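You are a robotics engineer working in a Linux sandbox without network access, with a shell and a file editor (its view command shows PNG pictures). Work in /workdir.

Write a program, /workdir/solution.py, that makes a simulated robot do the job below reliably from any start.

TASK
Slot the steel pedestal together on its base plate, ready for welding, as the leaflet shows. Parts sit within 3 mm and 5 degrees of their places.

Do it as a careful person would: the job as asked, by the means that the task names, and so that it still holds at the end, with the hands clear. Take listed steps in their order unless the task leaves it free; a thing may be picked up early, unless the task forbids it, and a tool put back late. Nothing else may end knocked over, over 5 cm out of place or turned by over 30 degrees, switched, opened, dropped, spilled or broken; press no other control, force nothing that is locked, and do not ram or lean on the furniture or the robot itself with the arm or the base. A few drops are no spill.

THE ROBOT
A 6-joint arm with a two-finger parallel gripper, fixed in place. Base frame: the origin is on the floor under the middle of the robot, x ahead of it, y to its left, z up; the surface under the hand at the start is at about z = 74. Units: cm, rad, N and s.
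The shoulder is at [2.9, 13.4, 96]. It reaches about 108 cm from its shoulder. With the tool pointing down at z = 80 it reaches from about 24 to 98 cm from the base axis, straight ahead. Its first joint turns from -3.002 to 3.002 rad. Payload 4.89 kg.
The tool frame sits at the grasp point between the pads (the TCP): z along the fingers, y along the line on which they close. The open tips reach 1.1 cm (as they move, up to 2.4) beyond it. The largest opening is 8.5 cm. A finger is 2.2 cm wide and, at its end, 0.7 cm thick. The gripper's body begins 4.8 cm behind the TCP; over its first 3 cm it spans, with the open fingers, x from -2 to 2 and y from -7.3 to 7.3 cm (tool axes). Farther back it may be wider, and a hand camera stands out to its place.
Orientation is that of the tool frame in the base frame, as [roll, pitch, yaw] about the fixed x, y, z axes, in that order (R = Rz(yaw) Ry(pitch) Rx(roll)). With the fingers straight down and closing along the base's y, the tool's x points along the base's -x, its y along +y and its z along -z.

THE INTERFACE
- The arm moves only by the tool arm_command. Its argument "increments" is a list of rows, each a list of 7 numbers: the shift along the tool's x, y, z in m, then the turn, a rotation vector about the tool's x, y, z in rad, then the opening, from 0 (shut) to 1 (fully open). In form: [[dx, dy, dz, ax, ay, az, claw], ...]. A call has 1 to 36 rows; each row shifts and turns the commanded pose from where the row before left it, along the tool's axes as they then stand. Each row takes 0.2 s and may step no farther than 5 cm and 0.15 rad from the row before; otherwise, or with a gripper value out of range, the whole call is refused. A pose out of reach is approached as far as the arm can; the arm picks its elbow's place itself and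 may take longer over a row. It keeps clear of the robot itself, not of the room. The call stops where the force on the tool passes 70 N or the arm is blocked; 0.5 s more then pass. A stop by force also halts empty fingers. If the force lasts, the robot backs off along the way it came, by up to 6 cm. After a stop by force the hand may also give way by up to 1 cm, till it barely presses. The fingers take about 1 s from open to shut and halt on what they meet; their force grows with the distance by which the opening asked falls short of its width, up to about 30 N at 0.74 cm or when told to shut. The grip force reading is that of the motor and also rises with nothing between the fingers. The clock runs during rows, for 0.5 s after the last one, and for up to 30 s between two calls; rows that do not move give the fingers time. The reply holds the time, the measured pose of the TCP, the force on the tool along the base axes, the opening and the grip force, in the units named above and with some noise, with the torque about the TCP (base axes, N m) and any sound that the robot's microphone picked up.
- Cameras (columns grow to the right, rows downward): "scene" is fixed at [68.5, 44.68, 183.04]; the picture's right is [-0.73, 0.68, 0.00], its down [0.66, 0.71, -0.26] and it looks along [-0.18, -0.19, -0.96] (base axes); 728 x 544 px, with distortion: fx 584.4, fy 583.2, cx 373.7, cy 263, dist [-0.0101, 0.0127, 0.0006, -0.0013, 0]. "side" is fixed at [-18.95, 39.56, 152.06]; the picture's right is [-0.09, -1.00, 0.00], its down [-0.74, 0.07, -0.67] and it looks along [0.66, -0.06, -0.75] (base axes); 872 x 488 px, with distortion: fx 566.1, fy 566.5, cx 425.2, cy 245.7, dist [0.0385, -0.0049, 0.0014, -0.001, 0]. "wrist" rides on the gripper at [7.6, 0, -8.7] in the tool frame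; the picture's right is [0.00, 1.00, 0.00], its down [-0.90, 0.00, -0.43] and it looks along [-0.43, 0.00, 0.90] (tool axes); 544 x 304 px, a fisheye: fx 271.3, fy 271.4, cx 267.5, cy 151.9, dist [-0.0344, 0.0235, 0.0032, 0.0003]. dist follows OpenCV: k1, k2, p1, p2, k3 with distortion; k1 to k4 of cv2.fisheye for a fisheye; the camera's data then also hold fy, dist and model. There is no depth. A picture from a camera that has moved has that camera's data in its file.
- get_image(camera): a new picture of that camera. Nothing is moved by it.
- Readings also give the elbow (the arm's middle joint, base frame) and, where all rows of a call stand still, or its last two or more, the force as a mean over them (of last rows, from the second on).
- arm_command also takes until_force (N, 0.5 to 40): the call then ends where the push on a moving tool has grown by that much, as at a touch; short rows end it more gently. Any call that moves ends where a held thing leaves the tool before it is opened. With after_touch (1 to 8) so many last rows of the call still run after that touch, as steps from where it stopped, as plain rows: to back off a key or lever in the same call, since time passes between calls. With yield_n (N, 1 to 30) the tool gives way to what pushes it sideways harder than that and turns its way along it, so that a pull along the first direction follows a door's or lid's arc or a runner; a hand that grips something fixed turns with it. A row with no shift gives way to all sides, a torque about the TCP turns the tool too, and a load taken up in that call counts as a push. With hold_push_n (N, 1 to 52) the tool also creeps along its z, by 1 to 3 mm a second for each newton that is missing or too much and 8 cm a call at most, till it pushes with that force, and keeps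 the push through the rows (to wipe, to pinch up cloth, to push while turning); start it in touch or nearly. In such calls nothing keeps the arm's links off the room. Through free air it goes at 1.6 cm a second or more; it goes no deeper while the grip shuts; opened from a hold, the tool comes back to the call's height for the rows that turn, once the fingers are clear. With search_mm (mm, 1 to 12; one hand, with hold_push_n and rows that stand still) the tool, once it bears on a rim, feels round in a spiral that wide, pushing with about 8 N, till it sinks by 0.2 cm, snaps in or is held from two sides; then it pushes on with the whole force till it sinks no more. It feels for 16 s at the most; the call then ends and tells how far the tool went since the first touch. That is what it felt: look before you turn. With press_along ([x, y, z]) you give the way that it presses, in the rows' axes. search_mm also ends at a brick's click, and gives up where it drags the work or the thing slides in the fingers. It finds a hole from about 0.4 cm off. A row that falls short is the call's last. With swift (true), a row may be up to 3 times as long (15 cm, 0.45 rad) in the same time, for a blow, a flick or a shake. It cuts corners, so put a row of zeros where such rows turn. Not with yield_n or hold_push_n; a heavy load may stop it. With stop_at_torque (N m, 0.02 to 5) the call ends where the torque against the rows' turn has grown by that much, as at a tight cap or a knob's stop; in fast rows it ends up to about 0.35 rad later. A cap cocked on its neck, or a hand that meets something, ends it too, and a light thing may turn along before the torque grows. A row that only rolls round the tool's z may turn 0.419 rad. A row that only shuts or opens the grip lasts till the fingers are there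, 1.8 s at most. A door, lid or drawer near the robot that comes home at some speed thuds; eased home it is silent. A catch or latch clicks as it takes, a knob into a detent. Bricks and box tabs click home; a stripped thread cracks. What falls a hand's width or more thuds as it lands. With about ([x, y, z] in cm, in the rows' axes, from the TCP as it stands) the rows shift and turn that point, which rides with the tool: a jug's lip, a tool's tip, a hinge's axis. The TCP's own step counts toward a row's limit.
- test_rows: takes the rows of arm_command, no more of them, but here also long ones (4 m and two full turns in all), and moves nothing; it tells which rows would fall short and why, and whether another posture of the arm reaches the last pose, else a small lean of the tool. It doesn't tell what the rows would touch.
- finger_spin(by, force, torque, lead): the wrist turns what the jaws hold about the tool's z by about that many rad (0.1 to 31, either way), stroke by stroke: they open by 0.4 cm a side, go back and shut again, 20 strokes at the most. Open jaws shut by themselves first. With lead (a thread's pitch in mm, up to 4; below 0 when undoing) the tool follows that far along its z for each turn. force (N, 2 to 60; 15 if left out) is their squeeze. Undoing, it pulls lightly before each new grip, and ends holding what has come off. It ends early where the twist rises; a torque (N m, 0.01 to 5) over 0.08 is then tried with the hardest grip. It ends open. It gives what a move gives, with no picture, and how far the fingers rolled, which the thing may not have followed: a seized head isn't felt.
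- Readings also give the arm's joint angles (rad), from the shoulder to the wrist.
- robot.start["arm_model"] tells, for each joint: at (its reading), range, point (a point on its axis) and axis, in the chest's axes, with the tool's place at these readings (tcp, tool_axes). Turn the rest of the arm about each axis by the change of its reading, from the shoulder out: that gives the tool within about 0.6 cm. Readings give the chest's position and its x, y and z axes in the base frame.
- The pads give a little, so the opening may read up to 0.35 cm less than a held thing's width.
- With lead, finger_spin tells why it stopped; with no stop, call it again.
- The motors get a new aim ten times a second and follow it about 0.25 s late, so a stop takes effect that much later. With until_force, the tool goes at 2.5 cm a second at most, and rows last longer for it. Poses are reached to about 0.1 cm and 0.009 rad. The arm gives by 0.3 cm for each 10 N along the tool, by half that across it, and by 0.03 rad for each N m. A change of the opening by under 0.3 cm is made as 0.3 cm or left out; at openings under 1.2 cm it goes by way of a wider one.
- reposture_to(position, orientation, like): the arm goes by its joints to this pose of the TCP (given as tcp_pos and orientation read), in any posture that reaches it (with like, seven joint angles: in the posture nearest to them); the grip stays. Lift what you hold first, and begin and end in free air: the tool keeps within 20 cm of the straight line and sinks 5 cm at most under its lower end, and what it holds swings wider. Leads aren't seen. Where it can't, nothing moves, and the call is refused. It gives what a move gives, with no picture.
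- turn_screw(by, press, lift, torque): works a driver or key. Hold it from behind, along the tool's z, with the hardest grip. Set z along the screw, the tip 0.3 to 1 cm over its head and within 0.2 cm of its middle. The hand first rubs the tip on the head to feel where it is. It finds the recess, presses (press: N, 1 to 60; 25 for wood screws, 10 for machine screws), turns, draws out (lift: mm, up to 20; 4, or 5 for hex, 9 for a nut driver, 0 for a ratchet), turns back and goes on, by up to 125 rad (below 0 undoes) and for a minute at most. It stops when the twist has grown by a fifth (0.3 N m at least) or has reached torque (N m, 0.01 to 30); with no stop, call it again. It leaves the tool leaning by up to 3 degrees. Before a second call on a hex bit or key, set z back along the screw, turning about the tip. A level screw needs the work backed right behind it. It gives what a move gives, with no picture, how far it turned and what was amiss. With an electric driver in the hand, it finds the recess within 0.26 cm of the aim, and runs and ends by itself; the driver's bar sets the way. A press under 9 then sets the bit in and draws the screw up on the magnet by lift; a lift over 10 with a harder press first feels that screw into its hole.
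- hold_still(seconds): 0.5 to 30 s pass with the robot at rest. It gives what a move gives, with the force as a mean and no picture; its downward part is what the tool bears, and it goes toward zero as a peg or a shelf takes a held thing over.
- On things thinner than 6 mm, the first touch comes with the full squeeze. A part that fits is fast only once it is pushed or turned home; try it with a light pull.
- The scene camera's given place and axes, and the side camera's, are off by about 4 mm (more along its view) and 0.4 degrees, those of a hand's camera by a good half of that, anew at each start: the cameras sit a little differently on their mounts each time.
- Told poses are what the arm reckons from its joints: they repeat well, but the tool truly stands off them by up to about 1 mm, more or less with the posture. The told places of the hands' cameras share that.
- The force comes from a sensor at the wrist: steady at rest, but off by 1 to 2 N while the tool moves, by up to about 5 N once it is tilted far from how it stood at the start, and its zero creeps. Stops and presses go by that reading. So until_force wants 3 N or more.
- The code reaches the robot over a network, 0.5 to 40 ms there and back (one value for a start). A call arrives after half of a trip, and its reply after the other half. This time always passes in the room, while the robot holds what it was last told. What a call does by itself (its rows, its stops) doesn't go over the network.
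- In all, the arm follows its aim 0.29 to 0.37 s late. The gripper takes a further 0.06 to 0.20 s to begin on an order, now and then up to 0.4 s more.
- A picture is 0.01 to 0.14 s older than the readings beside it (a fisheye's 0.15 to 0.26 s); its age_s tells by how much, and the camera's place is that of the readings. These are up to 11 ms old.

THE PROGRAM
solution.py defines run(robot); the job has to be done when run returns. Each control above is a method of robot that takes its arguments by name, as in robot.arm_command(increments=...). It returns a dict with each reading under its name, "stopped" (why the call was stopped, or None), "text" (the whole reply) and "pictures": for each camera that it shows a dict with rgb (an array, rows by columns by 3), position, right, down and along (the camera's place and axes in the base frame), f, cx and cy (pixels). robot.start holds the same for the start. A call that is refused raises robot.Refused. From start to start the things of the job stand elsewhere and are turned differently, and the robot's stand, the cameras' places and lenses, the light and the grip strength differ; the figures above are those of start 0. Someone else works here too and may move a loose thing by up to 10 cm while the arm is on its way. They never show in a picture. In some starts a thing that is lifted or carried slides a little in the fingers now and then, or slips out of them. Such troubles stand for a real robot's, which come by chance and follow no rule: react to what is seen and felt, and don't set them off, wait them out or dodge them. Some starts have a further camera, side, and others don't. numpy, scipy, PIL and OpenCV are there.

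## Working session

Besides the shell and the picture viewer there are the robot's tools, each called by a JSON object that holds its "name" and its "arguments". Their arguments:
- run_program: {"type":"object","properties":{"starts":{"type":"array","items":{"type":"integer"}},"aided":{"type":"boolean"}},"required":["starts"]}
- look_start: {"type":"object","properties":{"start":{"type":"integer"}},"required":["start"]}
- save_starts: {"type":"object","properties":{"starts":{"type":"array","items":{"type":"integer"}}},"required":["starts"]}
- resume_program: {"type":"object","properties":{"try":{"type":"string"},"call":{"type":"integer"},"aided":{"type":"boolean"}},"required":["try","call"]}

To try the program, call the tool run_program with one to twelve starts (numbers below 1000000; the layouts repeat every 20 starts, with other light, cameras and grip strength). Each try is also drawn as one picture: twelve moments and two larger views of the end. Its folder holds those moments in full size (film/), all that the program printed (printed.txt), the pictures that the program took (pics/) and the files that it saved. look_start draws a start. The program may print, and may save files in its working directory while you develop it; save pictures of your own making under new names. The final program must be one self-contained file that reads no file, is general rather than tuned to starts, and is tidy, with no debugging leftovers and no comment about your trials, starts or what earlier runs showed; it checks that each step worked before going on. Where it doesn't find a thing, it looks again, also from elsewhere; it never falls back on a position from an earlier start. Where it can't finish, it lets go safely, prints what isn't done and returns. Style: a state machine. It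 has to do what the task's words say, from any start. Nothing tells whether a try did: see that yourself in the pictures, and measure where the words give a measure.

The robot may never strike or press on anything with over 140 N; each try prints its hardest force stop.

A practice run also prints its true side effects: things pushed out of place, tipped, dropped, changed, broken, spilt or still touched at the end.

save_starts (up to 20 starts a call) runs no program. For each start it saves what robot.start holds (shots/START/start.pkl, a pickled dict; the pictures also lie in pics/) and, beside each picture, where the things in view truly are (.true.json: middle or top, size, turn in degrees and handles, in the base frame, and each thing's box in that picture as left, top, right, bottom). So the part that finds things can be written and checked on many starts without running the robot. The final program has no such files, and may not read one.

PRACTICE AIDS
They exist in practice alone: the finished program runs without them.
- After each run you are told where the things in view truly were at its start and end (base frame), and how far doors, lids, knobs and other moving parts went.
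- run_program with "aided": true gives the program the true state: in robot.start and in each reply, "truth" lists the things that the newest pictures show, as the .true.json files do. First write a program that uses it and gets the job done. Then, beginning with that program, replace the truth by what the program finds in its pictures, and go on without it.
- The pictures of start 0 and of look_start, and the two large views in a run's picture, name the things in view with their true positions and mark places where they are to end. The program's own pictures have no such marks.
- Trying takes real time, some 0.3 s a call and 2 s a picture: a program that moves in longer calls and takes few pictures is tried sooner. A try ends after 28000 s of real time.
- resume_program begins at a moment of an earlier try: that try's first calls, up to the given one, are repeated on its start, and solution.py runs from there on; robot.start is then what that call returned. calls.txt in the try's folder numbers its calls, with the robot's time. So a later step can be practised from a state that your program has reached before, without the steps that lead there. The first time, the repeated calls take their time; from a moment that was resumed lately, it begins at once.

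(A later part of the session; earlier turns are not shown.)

```bash
cd /workdir; sed -n 168,205p runs/050_start159/full.txt | cut -c1-220; echo; grep -n "== approach corner boss" -A16 runs/050_start157/full.txt | cut -c1-220 | head -40; grep -n "find ('corner" runs/050_start157/full.txt | head -6 | cut -c1-220
```

```text
     fit_edges ([-0.025, 0.002, -0.0, -0.001, 0.0, -0.0], 0.85)
== grasp cross rib call 176 t=321.6 w=1.88
   [178] t=325.2 5 at [24.47, 7.07, 4.66] F [-1.0, 0.4, 1.1] M [-0.05, -0.15, 0.0] w 1.88 | None
== carry cross rib call 180 t=328.4 w=0.4
NOTE injected drop of cross rib at row 18/25
   [182] t=335.2  at [-5.56, 7.17, 13.38] F [-0.5, 0.0, 0.0] M [0.02, -0.07, 0.0] w 0.0 | r 1: the held thing left the tool
trouble: stopped in row 1: the held thing left the tool
== recover cross rib call 182 t=335.2 w=0.0
== examine  call 184 t=338.5 w=1.01 lead 1.00 [-5.6, 7.2, 0.7]
   [186] pic wrist tcp [-3.79, 8.66, 14.35] 
   [189] pic wrist tcp [-6.2, 9.41, 14.32] 
   [191] pic wrist tcp [-7.29, 8.64, 14.3] 
     find ('cross rib', [-5.6, 7.2, 0.7], 'cross rib [-5.6, 11.18, 3.03] ypr [91.1, 6.1, 0.2]', 'TRUE-exp [0.06, 0.13, 0.05] at [-5.54, 11.31, 3.09] yaw 46.0 tilt 6')
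     plan ('cross rib [-5.6, 11.18, 3.03] ypr [91.1, 6.1, 0.2]', ('', 'pick', '[-5.6, 11.4, 4.7] lean 6 twist -6', 'w', 0.4, 'tips', [0.0, 0.0, -3.2], 'to', 'cross rib [-5.5, -0.0, 3.5] ypr [90.0, 0.0, 0.0]', '[-5.5, -0.
== approach cross rib call 192 t=355.2 w=8.51
   [194] pic wrist tcp [-5.53, 11.86, 9.19] TRUE-exp [0.06, 0.13, 0.05] at [-5.54, 11.31, 3.09] yaw 46.0 tilt 6
     fit_edges ([0.044, -1.16, -0.0, -0.001, -0.0, -0.0], 0.77)
== grasp cross rib call 194 t=379.4 w=1.84
   [199] t=386.1 5 at [-5.59, 11.42, 4.74] F [-1.1, -0.6, 0.2] M [0.09, -0.15, 0.01] w 1.84 | None
== carry cross rib call 201 t=389.4 w=0.4
NOTE injected drop of cross rib at row 5/11
   [203] t=393.6  at [-5.47, 1.96, 13.21] F [-0.4, 0.0, 0.7] M [0.02, -0.06, 0.0] w 0.0 | r 1: the held thing left the tool
trouble: stopped in row 1: the held thing left the tool
== recover cross rib call 203 t=393.6 w=0.0
== examine  call 205 t=396.6 w=1.01 lead 1.00 [-5.5, 2.0, 0.7]
   [207] pic wrist tcp [-7.21, 0.58, 14.36] 
   [209] pic wrist tcp [-5.46, -0.27, 14.33] 
   [211] pic wrist tcp [-3.67, 0.61, 14.41] 
     find ('cross rib', [-5.5, 2.0, 0.7], None, 'TRUE-exp [-0.0, 3.76, 6.39] at [-5.47, 5.73, 4.59] yaw 45.0 tilt 25')
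== examine  call 211 t=404.1 w=8.47 lead 1.00 [-5.6, 11.2, -0.0]
   [213] pic wrist tcp [-7.35, 9.76, 13.63] 
   [215] pic wrist tcp [-5.6, 8.82, 13.61] 
   [217] pic wrist tcp [-3.8, 9.7, 13.63] 
     find ('cross rib', [-5.6, 11.2, -0.0], None, 'TRUE-exp [0.13, -5.46, 7.12] at [-5.47, 5.73, 4.59] yaw 45.0 tilt 25')
== scan  call 217 t=433.2 w=8.47 lead 0.63 [0.0, 0.0, 3.5]
   [219] pic wrist tcp [-0.04, -4.82, 20.95] 
     sightings ('cross rib', [(0.54, [0.0, -3.0], 0.0), (0.53, [0.0, -2.0], 0.0), (0.47, [5.0, -3.0], 0.0), (0.41, [0.0, 0.0], 0.0), (0.4, [0.0, 1.0], 0.0)])
== scan  call 219 t=446.4 w=8.47 lead 0.62 [0.0, 0.0, 6.2]

463:== approach corner boss call 536 t=1054.2 w=1.28
464-   [538] pic wrist tcp [5.74, -12.73, 8.02] TRUE-exp [7.43, -0.24, -0.12] at [13.26, -12.97, 1.13] yaw 36.0 tilt 0
465-     fit_edges ([0.0, 0.0, 0.0, 0.0, 0.0, 0.0], 0.0)
466-     fit_edges ([0.0, 0.0, 0.0, 0.0, 0.0, 0.0], 0.0)
467-== examine  call 538 t=1058.8 w=3.48 lead 1.00 [5.8, -12.7, -0.0]
468-   [540] pic wrist tcp [4.01, -14.16, 12.79] 
469-   [542] pic wrist tcp [5.82, -15.01, 12.79] 
470-   [544] pic wrist tcp [7.53, -14.11, 12.8] 
471-     find ('corner boss', [5.8, -12.7, -0.0], None, 'TRUE-exp [7.43, -0.24, 2.38] at [13.26, -12.97, 1.13] yaw 36.0 tilt 0')
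472-== scan  call 544 t=1066.6 w=8.53 lead 0.64 [2.0, -13.0, 0.7]
473-   [546] pic wrist tcp [3.38, -17.66, 18.09] 
474-     sightings ('corner boss', [])
475-== scan  call 546 t=1069.5 w=8.53 lead 0.60 [0.0, 0.0, 3.5]
476-   [548] pic wrist tcp [-0.04, -4.89, 20.88] 
477-     sightings ('corner boss', [(0.85, [12.0, -13.0], 0.0), (0.57, [11.0, -13.0], 0.0), (0.47, [12.0, -13.0], 3.1), (0.46, [11.0, -13.0], 3.1), (0.35, [10.0, -13.0], 3.1)])
478-== examine  call 548 t=1072.3 w=8.53 lead 0.85 [11.5, -12.9, 3.5]
479-   [550] pic wrist tcp [9.7, -14.33, 16.35] 
29:     find ('corner boss', [29.2, 13.2, 0.7], 'corner boss [29.47, 14.1, 1.25] ypr [-0.0, 0.0, -0.0]', 'TRUE-exp [-0.02, 0.01, -0.12] at [29.45, 14.11, 1.13] yaw 62.0 tilt 0')
38:     find ('corner boss', [13.6, -13.3, 0.7], 'corner boss [13.28, -12.98, 1.25] ypr [-0.0, -0.0, -0.0]', 'TRUE-exp [-0.01, 0.01, -0.12] at [13.26, -12.97, 1.13] yaw 36.0 tilt 0')
47:     find ('corner boss', [45.4, -0.2, 0.7], 'corner boss [45.47, -0.09, 1.25] ypr [2.4, 0.0, -0.0]', 'TRUE-exp [0.04, -0.01, -0.12] at [45.5, -0.1, 1.13] yaw -12.0 tilt 0')
78:     find ('corner boss', [5.9, -13.2, 0.7], 'corner boss [5.83, -12.73, 1.25] ypr [0.0, 0.0, -0.0]', 'TRUE-exp [0.01, -0.03, -0.12] at [5.84, -12.76, 1.13] yaw 13.0 tilt 0')
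471:     find ('corner boss', [5.8, -12.7, -0.0], None, 'TRUE-exp [7.43, -0.24, 2.38] at [13.26, -12.97, 1.13] yaw 36.0 tilt 0')
482:     find ('corner boss', [11.5, -12.9, 3.5], None, 'TRUE-exp [1.71, -0.07, -1.12] at [13.26, -12.97, 1.13] yaw 36.0 tilt 0')
```

```bash
cd /workdir && ls && wc -l src/*.py && cat build.sh && diff -rq src src_v6b
```

```text
build.sh
cam.py
cw.py
e1.py
ed.py
edge.py
ev_find.py
evf.txt
exp7.py
final_v6a.py
fit1.py
fit2.py
fit3.py
fit4.py
fit5.py
he7.npy
ins.py
lg.py
mkres.py
mont.py
off.py
off2.py
pics
pl.py
q1.py
q10.py
q11.py
q12.py
q13.py
q14.py
q15.py
q16.py
q17.py
q18.py
q19.py
q2.py
q20.py
q21.py
q22.py
q23.py
q24.py
q25.py
q26.py
q27.py
q28.py
q29.py
q3.py
q30.py
q31.py
q32.py
q33.py
q34.py
q35.py
q36.py
q37.py
q38.py
q39.py
q40.py
q8.py
q9.py
r1.py
r2.py
r3.py
r4.py
r5.py
r6.py
r7.py
runs
shots
sm.py
sm2.py
solution.py
src
src_v1
src_v1b
src_v2a
src_v2b
src_v3a
src_v3b
src_v4a
src_v4b
src_v4c
src_v5a
src_v5b
src_v5c
src_v5d
src_v5e
src_v6a
src_v6b
start0
sum.py
t1.py
t2.py
t3.py
t4.py
t5.py
t6.py
t7.py
t8.py
truth.py
v
x_cfg.py
x_dbg.py
x_drop.py
x_frame.py
x_lim.py
x_map.py
x_mid.py
x_pat.py
x_pocket.py
x_res.py
x_scoop.py
x_stop.py
xbase.py
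   98 src/dev.py
  287 src/p1_base.py
   93 src/p2_find.py
  261 src/p3_parts.py
  167 src/p4_arm.py
  403 src/p5_plan.py
  505 src/p6_job.py
 1814 total
#!/bin/bash
# build.sh dev [extra files] | final
cd /workdir; cat src/p[1-9]_*.py > solution.py
if [ "$1" != final ]; then cat src/dev.py >> solution.py; shift; for f in "$@"; do cat $f >> solution.py; done; fi
python3 -c "import ast;ast.parse(open('solution.py').read())" && wc -l solution.py
```

```bash
cd /workdir && cat src/p6_job.py
```

```text
# ---------------------------------------------------------------- the job

PROBES, FAR_SLIDE, LOW_LEVEL = 24, 2.6, 0.7
STRETCHES = [(x, y, LOW_LEVEL) for x in (-40, -20, 2, 24, 46) for y in (-13, 5, 21)]
PERCHES = [(0, 0, 6.2), (0, 0, 3.5), (-28, 0, 6.4), (24.5, 2, 5.4), (29.5, -11, 2.9)]    # on top of other parts


@dataclass(eq=False)
class Lead:
    """A place to look at: for a part of one kind, or with no kind for whatever is missing."""
    promise: float
    place: np.ndarray
    kind: Kind = None
    side: float = 0.0


class Job:
    """The state machine: each state does one step, checks it and gives the next state."""

    def __init__(self, robot):
        self.arm = Arm(robot)
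        self.world = Planner(self.arm)
        self.overview = [self.arm.picture(data) for data in robot.start["pictures"].values()]
        self.leads = []
        self.given_up = []
        self.part = self.plan = self.held = self.lead = self.just_found = None
        self.calibrated = False
        self.tries = Counter()

    def run(self):
        state = self.survey
        while state:
            try:
                state = state()
            except (Trouble, ValueError) as trouble:    # the latter comes from a fit without a solution
                print("trouble:", trouble)
                state = None if state == self.finish else self.recover
        for name, number in Counter(seat.kind.name for seat in self.world.empty).items():
            print(f"not done: {number} x {name} not seen in place")

    def count(self, what):
        """How often this has been tried before."""
        self.tries[what] += 1
        return self.tries[what] - 1

    # ---- helpers

    def travel(self, goal, least=0.0):
        self.arm.move(*self.world.route(goal, least, self.part, self.held), still=2)

    def view(self, place, sides, distance):
        """Pictures of a place from those of these sides that the arm can get to."""
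        self.arm.opening, pictures = FULL_OPENING, []
        for side in sides:
            hand = self.world.viewpoint(place, side, distance)
            if hand is not None:
                self.travel(hand)
                pictures.append(self.arm.look())
        return pictures

    def holding(self):
        return abs(self.arm.width - self.plan.grip.width) < 0.3

    def check_hold(self):
        if not self.holding():
            raise Trouble("the part is not between the fingers")

    def missing(self, kind):
        return sum(seat.kind is kind for seat in self.world.empty) > sum(part.kind is kind for part in self.world.loose)

    def begin_search(self, near, stretches):
        """Lists the stretches to look over, the nearest first and each from three sides."""
        self.leads = [lead for lead in self.leads if lead.kind]
        self.leads += [Lead(promise - norm(np.subtract(place, near)) / 300, np.array(place), None, side)
                       for place in stretches for promise, side in ((0.65, 0), (0.45, -0.8), (0.3, 0.8))]

    def look_for(self, kind, *places):
        """Starts a search for a part of that kind, with these places first."""
        self.begin_search(places[0], STRETCHES + PERCHES)
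        self.leads += [Lead(1.0, np.array(place), kind) for place in places]

    def lose(self, *places):
        """Forgets where the present part is, so that it is looked for."""
        self.world.loose.remove(self.part)
        self.look_for(self.part.kind, *places)
        self.part = self.held = None

    def find(self, kind, place):
        """Looks closely at a place from three sides; gives a new part of that kind that lies there, or None."""
        world = self.world
        pictures = self.view(place + (0, 0, kind.resting(UPRIGHT)[2, 3] / 3), (-0.9, 0, 0.9), 23)

        def likeliest(place):
            seats = [seat for seat in world.empty if seat.kind is kind and norm((seat.middle - place)[:2]) < 5]
            fits = identify(pictures, kind, place, world.clutter(place[2]), seats)
            fits = [(part, share) for part, share in fits if world.is_new(part)]
            return max(fits, key=lambda fit: fit[1] - world.oddness(fit[0]), default=[None])[0]

        if len(pictures) < 2:
            return None
        part, level = likeliest(place), world.support(place)
        if not part and 0.25 < abs(level - place[2]) < 1:
            place = np.array([*place[:2], level])
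            part = likeliest(place)
        if part and norm((part.middle - place)[:2]) > 3:
            part = likeliest(np.array([*part.middle[:2], place[2]])) or part
        if not part:
            return None
        part = part.levelled()
        gap = world.support(part.foot) - part.bottom
        if abs(gap) < 0.3 and abs(part.pose[2, 2] - np.cos(part.rest)) < 1e-6:
            part = part.moved(z=gap)
        return measure(pictures, part, ON_THE_LEVEL)[0]

    def check(self, seat, picture):
        """Sees whether a part is in its seat; if it is not seen there, it is looked for."""
        world = self.world
        if not confirm(picture, seat):
            world.seated.remove(seat)
            world.empty = sorted(world.empty + [seat], key=lambda seat: ORDER.index(seat.kind))
            self.look_for(seat.kind, seat.foot)

    def follow_base(self, picture, search=False):
        """Measures the base plate, which lies loose, past the hand and the parts; tells whether it was seen."""
        arm, world = self.arm, self.world
        parts = world.loose + world.seated + [Part(self.part.kind, arm.pose @ self.held)]
        hidden = picture.covered(hand_boxes(arm.pose, arm.width) + [part.box for part in parts])

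        def fit(base):
            top = shifted(base, z=BASE_TOP)
            outline = BASE_OUTLINE[picture.sample(hidden, carried(top, [BASE_OUTLINE[:, :3]]), 1)[0] == 0]
            numbers, share = fit_edges(lambda numbers: [(picture, placed(top @ pose_of(*numbers), outline))],
                                       np.zeros(4), (0.5, 0.5, 0, 0.05), dull_steel, (5, 3, 2, 1.5))
            return base @ pose_of(*numbers), share

        base, share = fit(world.base)
        if share < 0.75 and search:
            centred = pose_of(yaw=-0.5) @ shifted(world.base, *-world.base[:3, 3])
            rim = placed(shifted(centred, z=BASE_TOP), BASE_RIM)
            shifts = match_outline(picture, not_bench, rim, world.base[:3, 3], 11, 1.0)
            base, share = max((fit(shift @ centred) for _, shift in shifts), key=lambda fit: fit[1], default=(base, 0))
        seat = carried(inv(world.base), self.plan.goal.middle)
        if share >= 0.75 and norm(carried(base, seat) - self.plan.goal.middle) > 0.08:
            world.move_base(base)
        return share >= 0.75

    def overlook_base(self):
        """Looks for the base plate from where all of it shows; tells whether it had moved."""
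        before = self.plan.goal.middle
        self.travel(hand_at(0, -3, 20, QUARTER))
        return self.follow_base(self.arm.look(), search=True) and norm(self.plan.goal.middle - before) > 0.1

    def touch_down(self, hand, bottom):
        """Goes across to a pose and feels down from there; gives the height of the touch, or None."""
        arm = self.arm
        free = arm.force
        arm.move(at_height(arm.aim, hand[2, 3]), hand, step=0.8, still=1)
        if norm((arm.force - free)[:2]) < 3:
            arm.settle(hand)
        self.check_hold()
        touched = arm.feel(at_height(arm.aim, bottom), 5, step=0.2)
        self.check_hold()
        return arm.pose[2, 3] if touched else None

    def feel_home(self, hand, beside, depth):
        """Touches the rim beside the opening, then tries the likeliest places till the part sinks below it."""
        arm, bottom = self.arm, hand[2, 3] - 0.6
        rim = self.touch_down(at_height(beside, arm.aim[2, 3]), bottom + depth)
        if rim is None:
            return False
        span = np.linspace(-0.45, 0.45, 31)
        offsets, top = grid(span, span, 0).reshape(-1, 3), rim + 0.4
        odds = prior = np.exp(-norm(offsets, axis=1) / 0.12)
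        for probe in range(PROBES):
            if rim > hand[2, 3] + depth + FAR_SLIDE:
                break
            height = self.touch_down(at_height(shifted(hand, *offsets[odds.argmax()]), top), bottom)
            if height is None:
                break
            caught = rim - depth + 0.2 < height < rim - 0.08
            if caught:
                arm.feel(at_height(arm.aim, bottom), 14, step=0.2)
                height = arm.pose[2, 3]
            if height < rim - depth + 0.2:
                return True
            gaps = norm(offsets[:, :2] - (arm.pose - hand)[:2, 3], axis=1)
            odds = odds * np.interp(gaps, (0.04, 0.09, 0.17, 0.3), (0.05, 1, 1, 0.3) if caught else (0.03, 0.2, 1, 1))
            top = max(rim + 0.4, height + depth + 0.3)
            if height > rim + 0.25 or probe % 5 == 2:    # the rim tells whether the part has slid in the fingers
                before, rim = rim, self.touch_down(at_height(beside, top), bottom + depth) or rim
                odds = prior if abs(rim - before) > 0.15 else odds
        return False

    # ---- states

    def survey(self):
        """Finds the fixture and the leaflet; looks from further places while it doesn't."""
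        arm, attempt = self.arm, self.count("survey")
        if attempt > 4:
            return self.finish
        arm.move(at_height(arm.aim, HIGH))
        if attempt:
            bearing = (0.7, 0.0, 1.4, -0.7)[attempt - 1]
            lookout = pose_of(yaw=bearing) @ hand_at(45, 0, BENCH_HEIGHT + HIGH + 5, 0)
            arm.move(*arm.turning(arm.aim, inv(arm.frame) @ lookout, [0.33, 0.67, 1]), still=2)
            self.overview += [arm.look(camera) for camera in ("wrist", *arm.fixed_cameras)]
        fixture, score = find_fixture([picture.posed(pose_of(z=-BENCH_HEIGHT) @ arm.frame @ picture.pose)
                                       for picture in self.overview])
        if score < 0.6:
            return self.survey
        self.rebase(inv(arm.frame) @ pose_of(z=BENCH_HEIGHT) @ fixture)
        arm.move(*arm.turning(arm.aim, hand_at(0, -8, HIGH, QUARTER, 0.2), [0.33, 0.67, 1]), still=2)
        self.overview += [arm.look(camera) for camera in ("wrist", *arm.fixed_cameras)]
        self.world.leaflet, score = find_leaflet(self.overview)
        return self.calibrate if score > 0.15 else self.survey

    def rebase(self, change):
        self.arm.rebase(change)
        self.overview = [picture.posed(inv(change) @ picture.pose) for picture in self.overview]
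        if self.world.leaflet is not None:
            self.world.leaflet = inv(change) @ self.world.leaflet

    def calibrate(self):
        """Measures the base plate and how the wrist camera sits, from several sides and a touch."""
        arm, middle = self.arm, (0, 0, BASE_TOP)
        arm.mount, arm.opening = np.eye(4), FULL_OPENING
        pictures = []

        def take(heading, distance, aside=0.0):
            self.travel(shifted(looking_at(middle, np.radians(heading), distance), x=aside))
            pictures.append(arm.look())

        def views(numbers, outline=BASE_OUTLINE):
            plate_edges = placed(pose_of(*numbers[:4]), outline)
            return [(picture.posed(picture.pose @ pose_of(*numbers[4:])), plate_edges) for picture in pictures]

        take(90, 28)
        numbers, spread = [*middle] + [0] * 7, [3, 3, 0.3, 0.1] + [0] * 6
        numbers, _ = fit_edges(lambda numbers: views(numbers, BASE_RIM), numbers, spread, not_bench, (24, 12, 6))
        numbers, share = fit_edges(views, numbers, spread, dull_steel, (5, 3, 2))
        if share < 0.5:
            return self.survey
        middle = (*numbers[:2], BASE_TOP)
        for side in ((0, 25), (0, 19), (90, 21, -13), (90, 21, 13), (170, 25), (170, 19), (90, 18)):
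            take(*side)
        arm.find_bias()
        arm.grip(0)
        reach = finger_reach(0)
        tips_down = hand_at(*middle[:2], BASE_TOP + reach, QUARTER)
        arm.move(shifted(tips_down, z=1.5))
        if not arm.feel(shifted(tips_down, z=-1.5), 4, step=0.1):
            return self.survey
        numbers[2] = arm.pose[2, 3] - reach
        arm.move(shifted(arm.aim, z=3))
        spread = [3, 3, 0, 0.1, 1, 1, 1, 0.02, 0.02, 0.02]
        numbers, share = fit_edges(views, numbers, spread, dull_steel, (8, 5, 3, 2, 1.5))
        if share < 0.6:
            return self.survey
        arm.mount = pose_of(*numbers[4:])
        self.rebase(pose_of(*numbers[:4]) @ pose_of(z=-BASE_TOP))
        self.calibrated = True
        self.begin_search((*RACKS[1][:2], 0), STRETCHES)
        return self.choose

    def choose(self):
        """Looks for what is missing; then takes the next part in the leaflet's order."""
        world = self.world
        kinds = [seat.kind for seat in world.empty if seat.kind not in self.given_up]
        if not kinds:
            return self.review if self.count("review") < 1 else self.finish
        wanted = [kind for kind in kinds if self.missing(kind)]
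        self.leads = [lead for lead in self.leads if lead.kind in wanted or wanted and not lead.kind]
        if self.leads:
            self.lead = max(self.leads, key=lambda lead: lead.promise)
            self.leads.remove(self.lead)
            return self.examine if self.lead.kind else self.scan
        kind = kinds[0]
        if self.count(kind) < 16 + 4 * len(kind.seats):
            self.part, self.plan = world.next_move(kind)
            if self.plan:
                return self.approach
        self.given_up.append(kind)
        return self.choose if ORDER.index(kind) > ORDER.index(TOP_PLATE) else self.finish

    def scan(self):
        """Looks over a stretch of the bench and notes what resembles a missing part."""
        place = self.lead.place
        for picture, kind in product(self.view(place, [self.lead.side], 29), filter(self.missing, ORDER)):
            noted = []
            poses = map(kind.resting, kind.rests)
            for score, part in sightings(picture, kind, poses, place, 13, self.world.clutter(place[2])):
                spot = np.array([*part.middle[:2], place[2]])
                if score > 0.33 and on_bench(spot, 1) and all(norm(spot - lead.place) > 2.5 for lead in noted):
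                    noted.append(Lead(score, spot, kind))
            self.leads += noted[:4]
        return self.choose

    def examine(self):
        """Follows up a lead."""
        kind, place = self.lead.kind, self.lead.place
        self.leads = [lead for lead in self.leads if lead.kind is not kind or norm(lead.place - place) > 1.2]
        part = self.just_found = self.find(kind, place)
        seat = part and next((seat for seat in self.world.empty if seat.kind is kind and part.sits_at(seat, 0.3)), None)
        if seat:
            self.world.empty.remove(seat)
            self.world.seated.append(seat)
        elif part:
            self.world.loose.insert(0, part)
        return self.choose

    def approach(self):
        """Comes to the part and measures it afresh, since it may have been moved."""
        arm, part, grip = self.arm, self.part, self.plan.grip
        hand = part.pose @ grip.hand
        step, arm.opening, hand = {"grasp": (self.grasp, grip.opening, hand),
                                   "scoop": (self.scoop, SCOOP_OPENING, scoop_poses(part, grip)[0]),
                                   "shove": (self.shove, 0, hand), "drag": (self.shove, 0, hand)}[self.plan.means]
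        trusted, self.just_found = part is self.just_found, None
        self.travel(hand @ pose_of(z=-APPROACH), TRAVEL)
        found = confirm(arm.look(), part)
        if not found and not trusted:
            self.lose(part.foot)
            return self.choose
        if found and part.rest == UPRIGHT:
            part.pose = found.pose
        return step

    def shove(self):
        """Sets the fingertips down behind the part, or on it, and takes it along into the open."""
        arm, part, goal = self.arm, self.part, self.plan.goal
        hand, drag = part.pose @ self.plan.grip.hand, self.plan.means == "drag"
        shift = (goal.middle - part.middle) * (1, 1, drag)
        arm.move(hand @ pose_of(z=-1.5), step=1.0)
        if not arm.feel(shifted(hand, z=-0.4), 4, step=0.15):
            arm.settle(shifted(hand, z=0.15), height=0.05)
        elif arm.pose[2, 3] < hand[2, 3] + 0.6:
            arm.send([shifted(arm.aim, z=-0.15 if drag else 0.1)], 1.0, still=1)
        else:
            raise Trouble("the fingers met something")
        self.world.tried.append(hand)
        arm.feel(shifted(arm.aim, *shift * (1 + 2 * SHOVE_GAP / norm(shift))), 13 if drag else 6, step=0.4)
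        self.lose(goal.foot, part.foot)
        arm.move(shifted(arm.aim, *-0.5 * shift / norm(shift)) @ pose_of(z=-4), step=1.0)
        return self.choose

    def scoop(self):
        """Pinches a flat plate's overhanging top edge and swings the plate upright."""
        arm, part, grip = self.arm, self.part, self.plan.grip
        under, lifted = scoop_poses(part, grip)
        arm.move(under @ pose_of(z=-2), step=0.8, still=1)
        arm.settle(under @ pose_of(z=-2), height=0.05)
        arm.feel(under, 5, step=0.3)
        if norm((arm.pose - under)[:3, 3]) > 0.5:
            raise Trouble("the finger did not get under the plate")
        arm.grip(0)
        arm.move(shifted(lifted, z=0.2), step=0.3, still=1)
        arm.grip(0)
        self.check_hold()
        held = inv(lifted) @ raised(part, SCOOP_SLOPE)
        swing = [shifted(raised(part, angle) @ inv(held), z=0.6) for angle in np.linspace(SCOOP_SLOPE, QUARTER, 12)]
        arm.move(*swing, still=1)
        if not arm.feel(shifted(arm.aim, z=-2), 4, step=0.15):
            raise Trouble("the plate did not come to stand")
        part.pose = raised(part, QUARTER)
        arm.grip(grip.width + RELEASE_GAP)
        return self.grasp

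    def grasp(self):
        """Goes in along the fingers, closes them and lifts the part clear."""
        arm, grip = self.arm, self.plan.grip
        hand = self.part.pose @ grip.hand
        start = hand @ pose_of(z=(inv(hand) @ arm.pose)[2, 3] + 0.3)
        arm.move(start, still=1)
        arm.settle(start)
        growth = finger_reach(grip.width) - finger_reach(arm.opening)
        if grip.shallow:
            arm.move(hand @ pose_of(z=-0.8), step=0.6)
        touched = arm.feel(hand @ pose_of(z=(growth + 0.3) * grip.shallow), 5, step=0.1 if grip.shallow else 0.5)
        if (inv(hand) @ arm.pose)[2, 3] < -0.5:
            raise Trouble("the fingers met something")
        if touched or grip.shallow:
            rise = abs(hand[2, 1]) * (arm.opening - grip.width) / 2    # of the lower finger, as they close aslant
            clear = arm.pose @ pose_of(z=rise - growth - 0.07)
            arm.move(clear, still=1)
            arm.settle(clear, height=0.05)
        arm.grip(0)
        self.check_hold()
        x, _, z = (inv(arm.pose) @ hand)[:3, 3]
        self.held = pose_of(x, 0, z) @ inv(grip.hand)
        arm.move(shifted(arm.aim, *self.world.way_out(self.part)), step=0.5)
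        return self.carry

    def carry(self):
        """Takes the part to just over its goal."""
        arm, world, goal = self.arm, self.world, self.plan.goal
        self.check_hold()
        if goal not in world.empty:
            self.travel(shifted(goal.pose @ inv(self.held), z=3.2))
            return self.set_down
        entry = 5.1 if goal.kind is END_PLATE else goal.kind.depth
        self.travel(shifted(goal.pose @ inv(self.held), z=entry + 3.2))
        picture = arm.look()
        if not self.follow_base(picture) and self.count(self.plan) < 1:
            self.overlook_base()
            return self.carry
        if goal.kind is TOP_PLATE:
            found, share = measure([picture], Part(TOP_PLATE, arm.pose @ self.held), (0.3, 0.3, 0.3, 0.01, 0.05, 0.05))
            if share > 0.6:
                self.held = inv(arm.pose) @ found.pose
        return self.insert

    def insert(self):
        """Feels the part home; if it won't go in, sees whether it has slid far or the base plate has moved."""
        arm, seat = self.arm, self.plan.goal
        hand, hover, depth = seat.pose @ inv(self.held), arm.aim[2, 3], seat.kind.depth
        outward, (along, across) = (seat.pose - self.world.base)[:3, 3] * (1, 1, 0), seat.pose[:3, :2].T
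        aside = outward / norm(outward) if seat.kind in RINGS else along + across * np.copysign(1, across @ outward)
        if self.feel_home(hand, shifted(hand, *0.6 * aside), depth):
            return self.release
        if 0 < arm.pose[2, 3] - hand[2, 3] - depth - FAR_SLIDE < 1:
            return self.regrip
        arm.move(at_height(arm.aim, hover + 2), step=0.8)
        return self.carry if self.overlook_base() and self.count(self.plan) < 3 else self.put_aside

    def regrip(self):
        """Takes a part that has slid down to the fingertips deeper again, while it stands on the rim."""
        arm = self.arm
        arm.grip(self.plan.grip.width + RELEASE_GAP)
        arm.feel(shifted(arm.aim, z=-FAR_SLIDE), 4)
        arm.grip(0)
        self.check_hold()
        arm.move(shifted(arm.aim, z=FAR_SLIDE), step=0.5)
        return self.put_aside

    def put_aside(self):
        """Finds a place to put the held part down for a new grip, at best with room for it to fall over."""
        part, picks = Part(self.part.kind, self.arm.pose @ self.held), [(0, self.plan.grip)]
        self.held = inv(self.arm.pose) @ shifted(part.pose, z=-FAR_SLIDE)    # it may hang that much lower
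        for margin in (6.0, 4.0, 2.0):
            self.plan = self.world.pair(part, picks, self.world.spots(self.part, part.rest, margin), self.part)
            if self.plan:
                return self.carry
        return self.finish

    def set_down(self):
        self.arm.feel(shifted(self.plan.goal.pose @ inv(self.held), z=-0.8 - FAR_SLIDE), 4, step=0.15)
        return self.release

    def release(self):
        arm, world, goal = self.arm, self.world, self.plan.goal
        arm.grip(self.plan.grip.width + RELEASE_GAP)
        if goal in world.empty:
            world.loose.remove(self.part)
            world.empty.remove(goal)
            world.seated.append(goal)
            self.part = self.held = None
        else:
            self.lose(goal.foot)
        arm.move(arm.aim @ pose_of(z=-4), step=1.0)
        return self.inspect if goal in world.seated else self.choose

    def inspect(self):
        """Checks that the part has stayed in its seat."""
        self.arm.move(shifted(self.arm.aim, z=4), still=2)
        self.check(self.plan.goal, self.arm.look())
        return self.choose

    def review(self):
        """Checks once more the parts that a knock could have unseated."""
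        for seat in [seat for seat in self.world.seated if seat.kind in (LUG, *RINGS)]:
            for picture in self.view(seat.middle, [0], 20):
                self.check(seat, picture)
        return self.choose

    def recover(self):
        """Gets clear after a trouble. A part that is still held goes on; any other is looked for anew."""
        arm = self.arm
        if self.count("recover") > 25:
            return self.finish
        if self.held is not None and self.holding():
            arm.move(shifted(arm.aim, z=6), step=1.0)
            return self.carry if self.count(self.part) < 2 else self.put_aside
        if self.part in self.world.loose:
            if self.held is None:
                self.world.tried.append(self.part.pose @ self.plan.grip.hand)
            self.lose((*arm.pose[:2, 3], LOW_LEVEL), self.part.foot)
        arm.grip(min(FULL_OPENING, max(arm.width + RELEASE_GAP, arm.opening)))
        arm.send([arm.aim @ pose_of(z=-4)], 1.0)
        arm.aim = arm.pose
        return self.choose if self.calibrated else self.survey

    def finish(self):
        """Puts down what is still held and takes the hand clear."""
        arm = self.arm
        if self.held is not None:
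            arm.send([at_height(arm.aim, 2.5)], 0.3, until_force=4)
            arm.grip(min(FULL_OPENING, arm.width + RELEASE_GAP))
        arm.send([at_height(arm.aim, max(arm.aim[2, 3], 22))], 2.0)
        return None


def run(robot):
    Job(robot).run()
```

```bash
cd /workdir && cat src/p3_parts.py
```

```text
# ---------------------------------------------------------------- the parts

UPRIGHT, LYING, UPSIDE_DOWN = 0.0, QUARTER, np.pi    # the ways to rest, as tilts about a part's x
FULL_OPENING = 8.5


def finger_reach(opening):
    """How far the fingertips stand beyond the TCP: they swing forward as they close."""
    return 2.4 - 5.715 + np.sqrt(5.715 ** 2 - (opening / 2 - 0.6) ** 2)


@dataclass(eq=False)
class Grip:
    tips: np.ndarray         # where the fingertips end up, with the tool's axes, in the part's frame
    width: float
    cost: float = 0.0
    shallow: bool = False    # it holds only if the tips go right down to what the part lies on
    tight: bool = False      # the fingers open as little as they can

    @property
    def hand(self):
        return self.tips @ pose_of(z=-finger_reach(self.width))

    @property
    def opening(self):
        return self.width + (0.7 if self.tight else 1.0 if self.shallow else 1.5)


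@dataclass(eq=False)
class Kind:
    name: str
    edges: np.ndarray
    rests: tuple
    grips: list
    seats: list
    stores: list
    depth: float             # how far it sinks into its opening
    spins: int = 2           # in how many positions round its z it looks the same

    def __post_init__(self):
        self.low, self.high = self.edges[:, :3].min(0), self.edges[:, :3].max(0)
        self.centre = (self.low + self.high) / 2
        self.turns = np.array([pose_of(yaw=2 * np.pi * i / self.spins) for i in range(self.spins)])

    @property
    def channels(self):
        return (bright_metal, brass) if self is BOSS else (bright_metal,)

    def resting(self, rest, slant=0.0, toward=0.0):
        """Its pose when it rests that way on the bench, over the origin; with a slant it leans on something."""
        pose = pose_of(roll=slant) @ pose_of(yaw=toward, roll=rest) @ pose_of(*-self.centre)
        return shifted(pose, z=-carried(pose, self.edges[:, :3])[:, 2].min())

    def standing(self):
        """Poses in which it may stand on its end or on a corner."""
        if self in RINGS:
            return [self.resting(0.7)]
        return [self.resting(self.rests[-1], -QUARTER, QUARTER), self.resting(UPRIGHT, 0.5, QUARTER)]

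    def leaning(self):
        """Poses in which it may be propped up on another thing."""
        if self in RINGS:
            return [self.resting(1.1), self.resting(2.4)]
        slants = [*product((-0.45, -0.85), np.arange(4) * QUARTER), (-1.2, 0)]
        return [self.resting(self.rests[-1], *slant) for slant in slants]

    def outline(self, pose):
        """The edges of the faces that look upward in that pose, and so are lighter than the rest."""
        face, beyond = self.edges[:, 3:6] @ pose[2, :3], self.edges[:, 6:] @ pose[2, :3]
        return self.edges[(face > 0.45) & (face - beyond > 0.35)]


def plate(name, right_half, spans, seats, stores, depth, holes=()):
    """An upright plate, from the corners of its right half going up.

    It is pinched from above or aslant. Lying flat, it is taken by its edges at one of the spans (x, height).
    """
    corners = right_half + [(-x, z) for x, z in right_half[::-1]]
    edges = placed(pose_of(y=-0.2, roll=QUARTER), slab(corners, 0.4, holes))
    length, height = np.ptp(corners, axis=0)
    pinch = min(3.2, height - 0.8)
    grips = [Grip(hand_at(x, 0, -reach, 0), 0.4, abs(x) / 3 + (pinch - reach) / 2)
             for x in (0, -length / 5, length / 5) for reach in (pinch, 1.6)]
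    grips += [Grip(hand_at(0, 0, -height / 2, 0, lean) @ pose_of(z=0.8), 0.4, 2.0) for lean in (-0.85, 0.85)]
    across = [(x, -span / 2, 0, span) for x, span in spans]
    if length < 7:
        across.append((0, edges[:, 2].mean(), QUARTER, length))
    grips += [Grip(pose_of(x, 0, z, roll=-QUARTER) @ hand_at(0, 0, -0.18, heading + flip), span,
                   abs(x) / 5 + heading / 4, shallow=True)
              for x, z, heading, span in across for flip in (0, np.pi)]
    return Kind(name, edges, (UPRIGHT, LYING), grips, seats, stores, depth)


def ring(name, radius, spigot, bore, seats):
    """A bored head on a spigot. Lying on its side, it is posed with its y upward."""
    flanks = [(side * (radius if z > -1.6 else spigot), 0, z, 0, 1, 0, side, 0, 0)
              for side in (-1, 1) for z in np.arange(-0.1, -2.5, -0.2)]
    top, end, hole = circle(0, 0, radius - 0.03), circle(0, 0, spigot), circle(0, 0, bore, hole=True)
    edges = np.vstack([both_ways(top, underside(top, 1.6), underside(end, 2.5)), hole, underside(hole, 2.5), flanks])
    width = 2 * radius
    from_above = [Grip(hand_at(0, 0, -reach, 0), width, 2.4 * (1.35 - reach)) for reach in (1.35, 1.05, 0.8)]
    from_below = [Grip(hand_at(0, 0, -0.3, 0, np.pi), width)]
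    from_the_side = [Grip(hand_at(0.55, 0, -0.8, 0, QUARTER), width),
                     Grip(hand_at(0.55, 0, -1.25, 0, QUARTER) @ pose_of(yaw=QUARTER), 2.5, 0.5)]
    grips = [replace(grip, tips=grip.tips @ pose_of(yaw=flip) @ pose_of(x), cost=grip.cost + abs(x))
             for grip in from_above + from_below + from_the_side for flip in (0, np.pi) for x in (0, -0.5, 0.5)]
    grips += [Grip(hand_at(0, 0, 0, 0, lean) @ pose_of(z=1.35 - abs(lean)), width, abs(lean))
              for lean in (-0.3, 0.2, 0.4)]
    grips += [Grip(hand_at(radius - 0.92, 0, z, 0, lean) @ pose_of(yaw=flip), width)
              for z, lean in ((-1.4, QUARTER / 2), (-0.88, 3 * QUARTER / 2)) for flip in (0, np.pi)]
    return Kind(name, edges, (UPRIGHT, LYING, UPSIDE_DOWN), grips, seats, [], 0.9, spins=36)


WEB = plate("long web",
            [(2, -5), (2, -5.9), (4, -5.9), (4, -5), (7.5, -5), (7.5, 0), (5.72, 0), (5.72, -2.5), (5.28, -2.5),
             (5.28, 0), (3.55, 0), (3.55, 0.5), (1.95, 0.5), (1.95, 0), (0.22, 0), (0.22, -2.5)],
            [(0, 5), (-5.6, 5), (5.6, 5)],
            [pose_of(0, y, 6.0) for y in (2, -2)], [pose_of(-28, y, 6.4) for y in (2, 7)], 0.9)
RIB = plate("cross rib", [(1.78, -5), (1.78, -2.5), (2.22, -2.5), (2.22, -5), (5.5, -5), (5.5, -3.75), (2.9, 0)],
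            [(0, 5), (-2, 5), (2, 5)],
            [pose_of(x, 0, 6.0, QUARTER) for x in (0, -5.5, 5.5)], [pose_of(24.5, y, 5.4) for y in (-3, 2, 7)], 5.0)
END_PLATE = plate("end plate", [(1, -5.9), (1, -5), (2.9, -5), (2.9, 0)], [(0, 5.9), (-2.3, 5), (2.3, 5)],
                  [pose_of(x, 0, 6.0, QUARTER) for x in (7.77, -7.77)], [pose_of(x, -5, 6.4) for x in (-23, -33)], 0.9)
TOP_PLATE = Kind("top plate",
                 slab(rectangle(0, 0, 17, 5.6), 0.5,
                      [slot(x, y, 1.63, 0.43) for x in (-2.75, 2.75) for y in (-2, 2)]
                      + [slot(x, 0, 0.43, 1.64) for x in (-7, 7)]
                      + [circle(x, 0, 0.87, hole=True) for x in (-2.75, 2.75)]),
                 (UPRIGHT,),
                 [Grip(hand_at(x, 0, -reach, 0), 5.6, abs(x) / 2 - reach, reach < 0.5)
                  for x in (1.7, -1.7, 3.8, -3.8, 7, -7) for reach in (1.05, 0.48)],
                 [pose_of(0, 0, 6.5)], [pose_of(29.5, -11, 2.9)], 0.5)
BUSH = ring("wide bush", 1.25, 0.83, 0.5, [pose_of(x, 0, 8.1) for x in (-2.75, 2.75)])
LUG = plate("lifting lug",
            [(0.8, -3.8), (0.8, -3.3), (1.5, -3.3)]
            + [(1.5 * np.cos(a), 1.5 * np.sin(a) - 1.5) for a in np.radians(np.arange(0, 90, 12))], [(0, 3.8)],
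            [pose_of(x, 0, 9.8, QUARTER) for x in (7, -7)], [pose_of(x, -11.5, 4.7) for x in (-24, -32)], 0.5,
            [circle(0, -1.5, 0.62, hole=True)])
BOSS = ring("corner boss", 1.0, 0.66, 0.4, [pose_of(x, y, 2.6) for x, y in CORNERS])
ORDER, RINGS = (WEB, RIB, END_PLATE, TOP_PLATE, BUSH, LUG, BOSS), (BUSH, BOSS)


@dataclass(eq=False)
class Part:
    kind: Kind
    pose: np.ndarray

    @property
    def middle(self):
        return carried(self.pose, self.kind.centre)

    @property
    def bottom(self):
        return carried(self.pose, self.kind.edges[:, :3])[:, 2].min()

    @property
    def foot(self):
        return np.array([*self.middle[:2], self.bottom])

    @property
    def box(self):
        return self.pose @ pose_of(*self.kind.centre), (self.kind.high - self.kind.low) / 2

    @property
    def boxes(self):
        """Like box, but in steps down a cross rib's sloping shoulders."""
        if self.kind is not RIB:
            return [self.box]
        return [(self.pose @ pose_of(z=-2.5 - drop / 2), np.array([3.42 + 0.69 * drop, 0.2, 2.5 - drop / 2]))
                for drop in (0, 0.75, 1.5, 2.25, 3)]

    @property
    def rest(self):
        tilt = np.arccos(np.clip(self.pose[2, 2], -1, 1))
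        return min(self.kind.rests, key=lambda rest: abs(rest - tilt))

    def moved(self, x=0.0, y=0.0, z=0.0, yaw=0.0, pitch=0.0, roll=0.0):
        """The part shifted, and turned about its middle."""
        middle = self.middle
        return Part(self.kind, pose_of(*middle + (x, y, z), yaw, pitch, roll) @ shifted(self.pose, *-middle))

    def squared(self):
        """The part turned about its middle into the nearest of its ways to rest."""
        yaw = np.arctan2(self.pose[1, 0], self.pose[0, 0])
        level = Part(self.kind, pose_of(yaw=yaw) @ self.kind.resting(self.rest))
        return level.moved(*self.middle - level.middle)

    def levelled(self):
        """The part resting squarely, if that is within what a measurement may be off."""
        level = self.squared()
        gaps = carried(level.pose, self.kind.edges[:, :3]) - carried(self.pose, self.kind.edges[:, :3])
        return level if norm(gaps, axis=1).max() < 0.3 else self

    def sits_at(self, seat, within):
        turn = min(norm(turn_between(self.pose @ turn, seat.pose)) for turn in self.kind.turns)
        return norm(self.middle - seat.middle) < within and turn < 0.15


# ---------------------------------------------------------------- finding parts

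ANY_WAY, ON_THE_LEVEL = (1, 1, 1, 0.2, 0.1, 0.1), (0.5, 0.5, 0, 0.05, 0, 0)


def measure(pictures, part, spread):
    """The part as fitted to the pictures from where it is expected, and the share of it that was seen."""
    outline = part.kind.outline(part.pose)

    def views(numbers):
        expected = placed(part.moved(*numbers).pose, outline)
        return [(picture, expected) for picture in pictures]

    fits = [fit_edges(views, np.zeros(6), spread, channel, (5, 3, 2, 1.5)) for channel in part.kind.channels]
    numbers, share = fits[0] if fits[0][1] > 0.65 else max(fits, key=lambda fit: fit[1])
    return part.moved(*numbers), share


def looks_yellow(picture, part):
    """Glare may whiten a boss's top, so its flank counts too."""
    inside = carried(part.pose, 0.2 * part.kind.centre + 0.8 * part.kind.edges[None, :, :3])
    red, blue = (picture.sample(picture.rgb[..., i], inside, 0) for i in (0, 2))
    return (red - blue > 0.25 * (red + 20)).mean() > 0.22


def confirm(picture, part):
    """The part as the picture shows it, or None if it is not where it is thought to be."""
    found, share = measure([picture], part, ON_THE_LEVEL)
    shift = carried(inv(part.pose), found.middle) - part.kind.centre
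    if part.rest == UPRIGHT and part.kind not in (TOP_PLATE, *RINGS):
        return part if share > 0.45 and abs(shift[1]) < 0.3 else None    # seen from its end, its length tells little
    return found if share > 0.45 and norm(shift) < 0.4 else None


def sightings(picture, kind, poses, place, radius, boxes):
    """What looks like such a part in one of the poses, turned any way, round a place and apart from the boxes.

    Gives pairs of a score and a part, the best first.
    """
    found = []
    for pose, channel in product(poses, kind.channels):
        turn = 2 * np.pi if abs(pose[2, 2]) < 0.99 else 0 if kind in RINGS else np.pi
        pose = shifted(pose, z=place[2])
        fits = match_outline(picture, channel, placed(pose, kind.outline(pose)), place, radius, turn, boxes)
        found += [(score, Part(kind, shift @ pose)) for score, shift in fits]
    found = [(score, part) for score, part in found if looks_yellow(picture, part) == (kind is BOSS)]
    return sorted(found, key=lambda sighting: -sighting[0])


def identify(pictures, kind, place, boxes, guesses):
    """The parts of that kind that the pictures agree on round a place, each with the share of it that was seen."""

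    def likeliest(poses, some_pictures, count):
        seen = [each for picture in some_pictures for each in sightings(picture, kind, poses, place, 4.5, boxes)]
        return [part for _, part in sorted(seen, key=lambda sighting: -sighting[0])[:count]]

    poses = [kind.resting(rest) for rest in kind.rests] + kind.standing()
    parts = [part for pose in poses for part in likeliest([pose], pictures, 4)]
    fits = [measure(pictures, part, ANY_WAY) for part in guesses + parts + likeliest(kind.leaning(), pictures[1:2], 10)]
    return [(part, share) for part, share in fits
            if part.bottom > -0.45 and share > (0.5 if kind in RINGS and abs(part.pose[2, 2]) < 0.9 else 0.65)]
```

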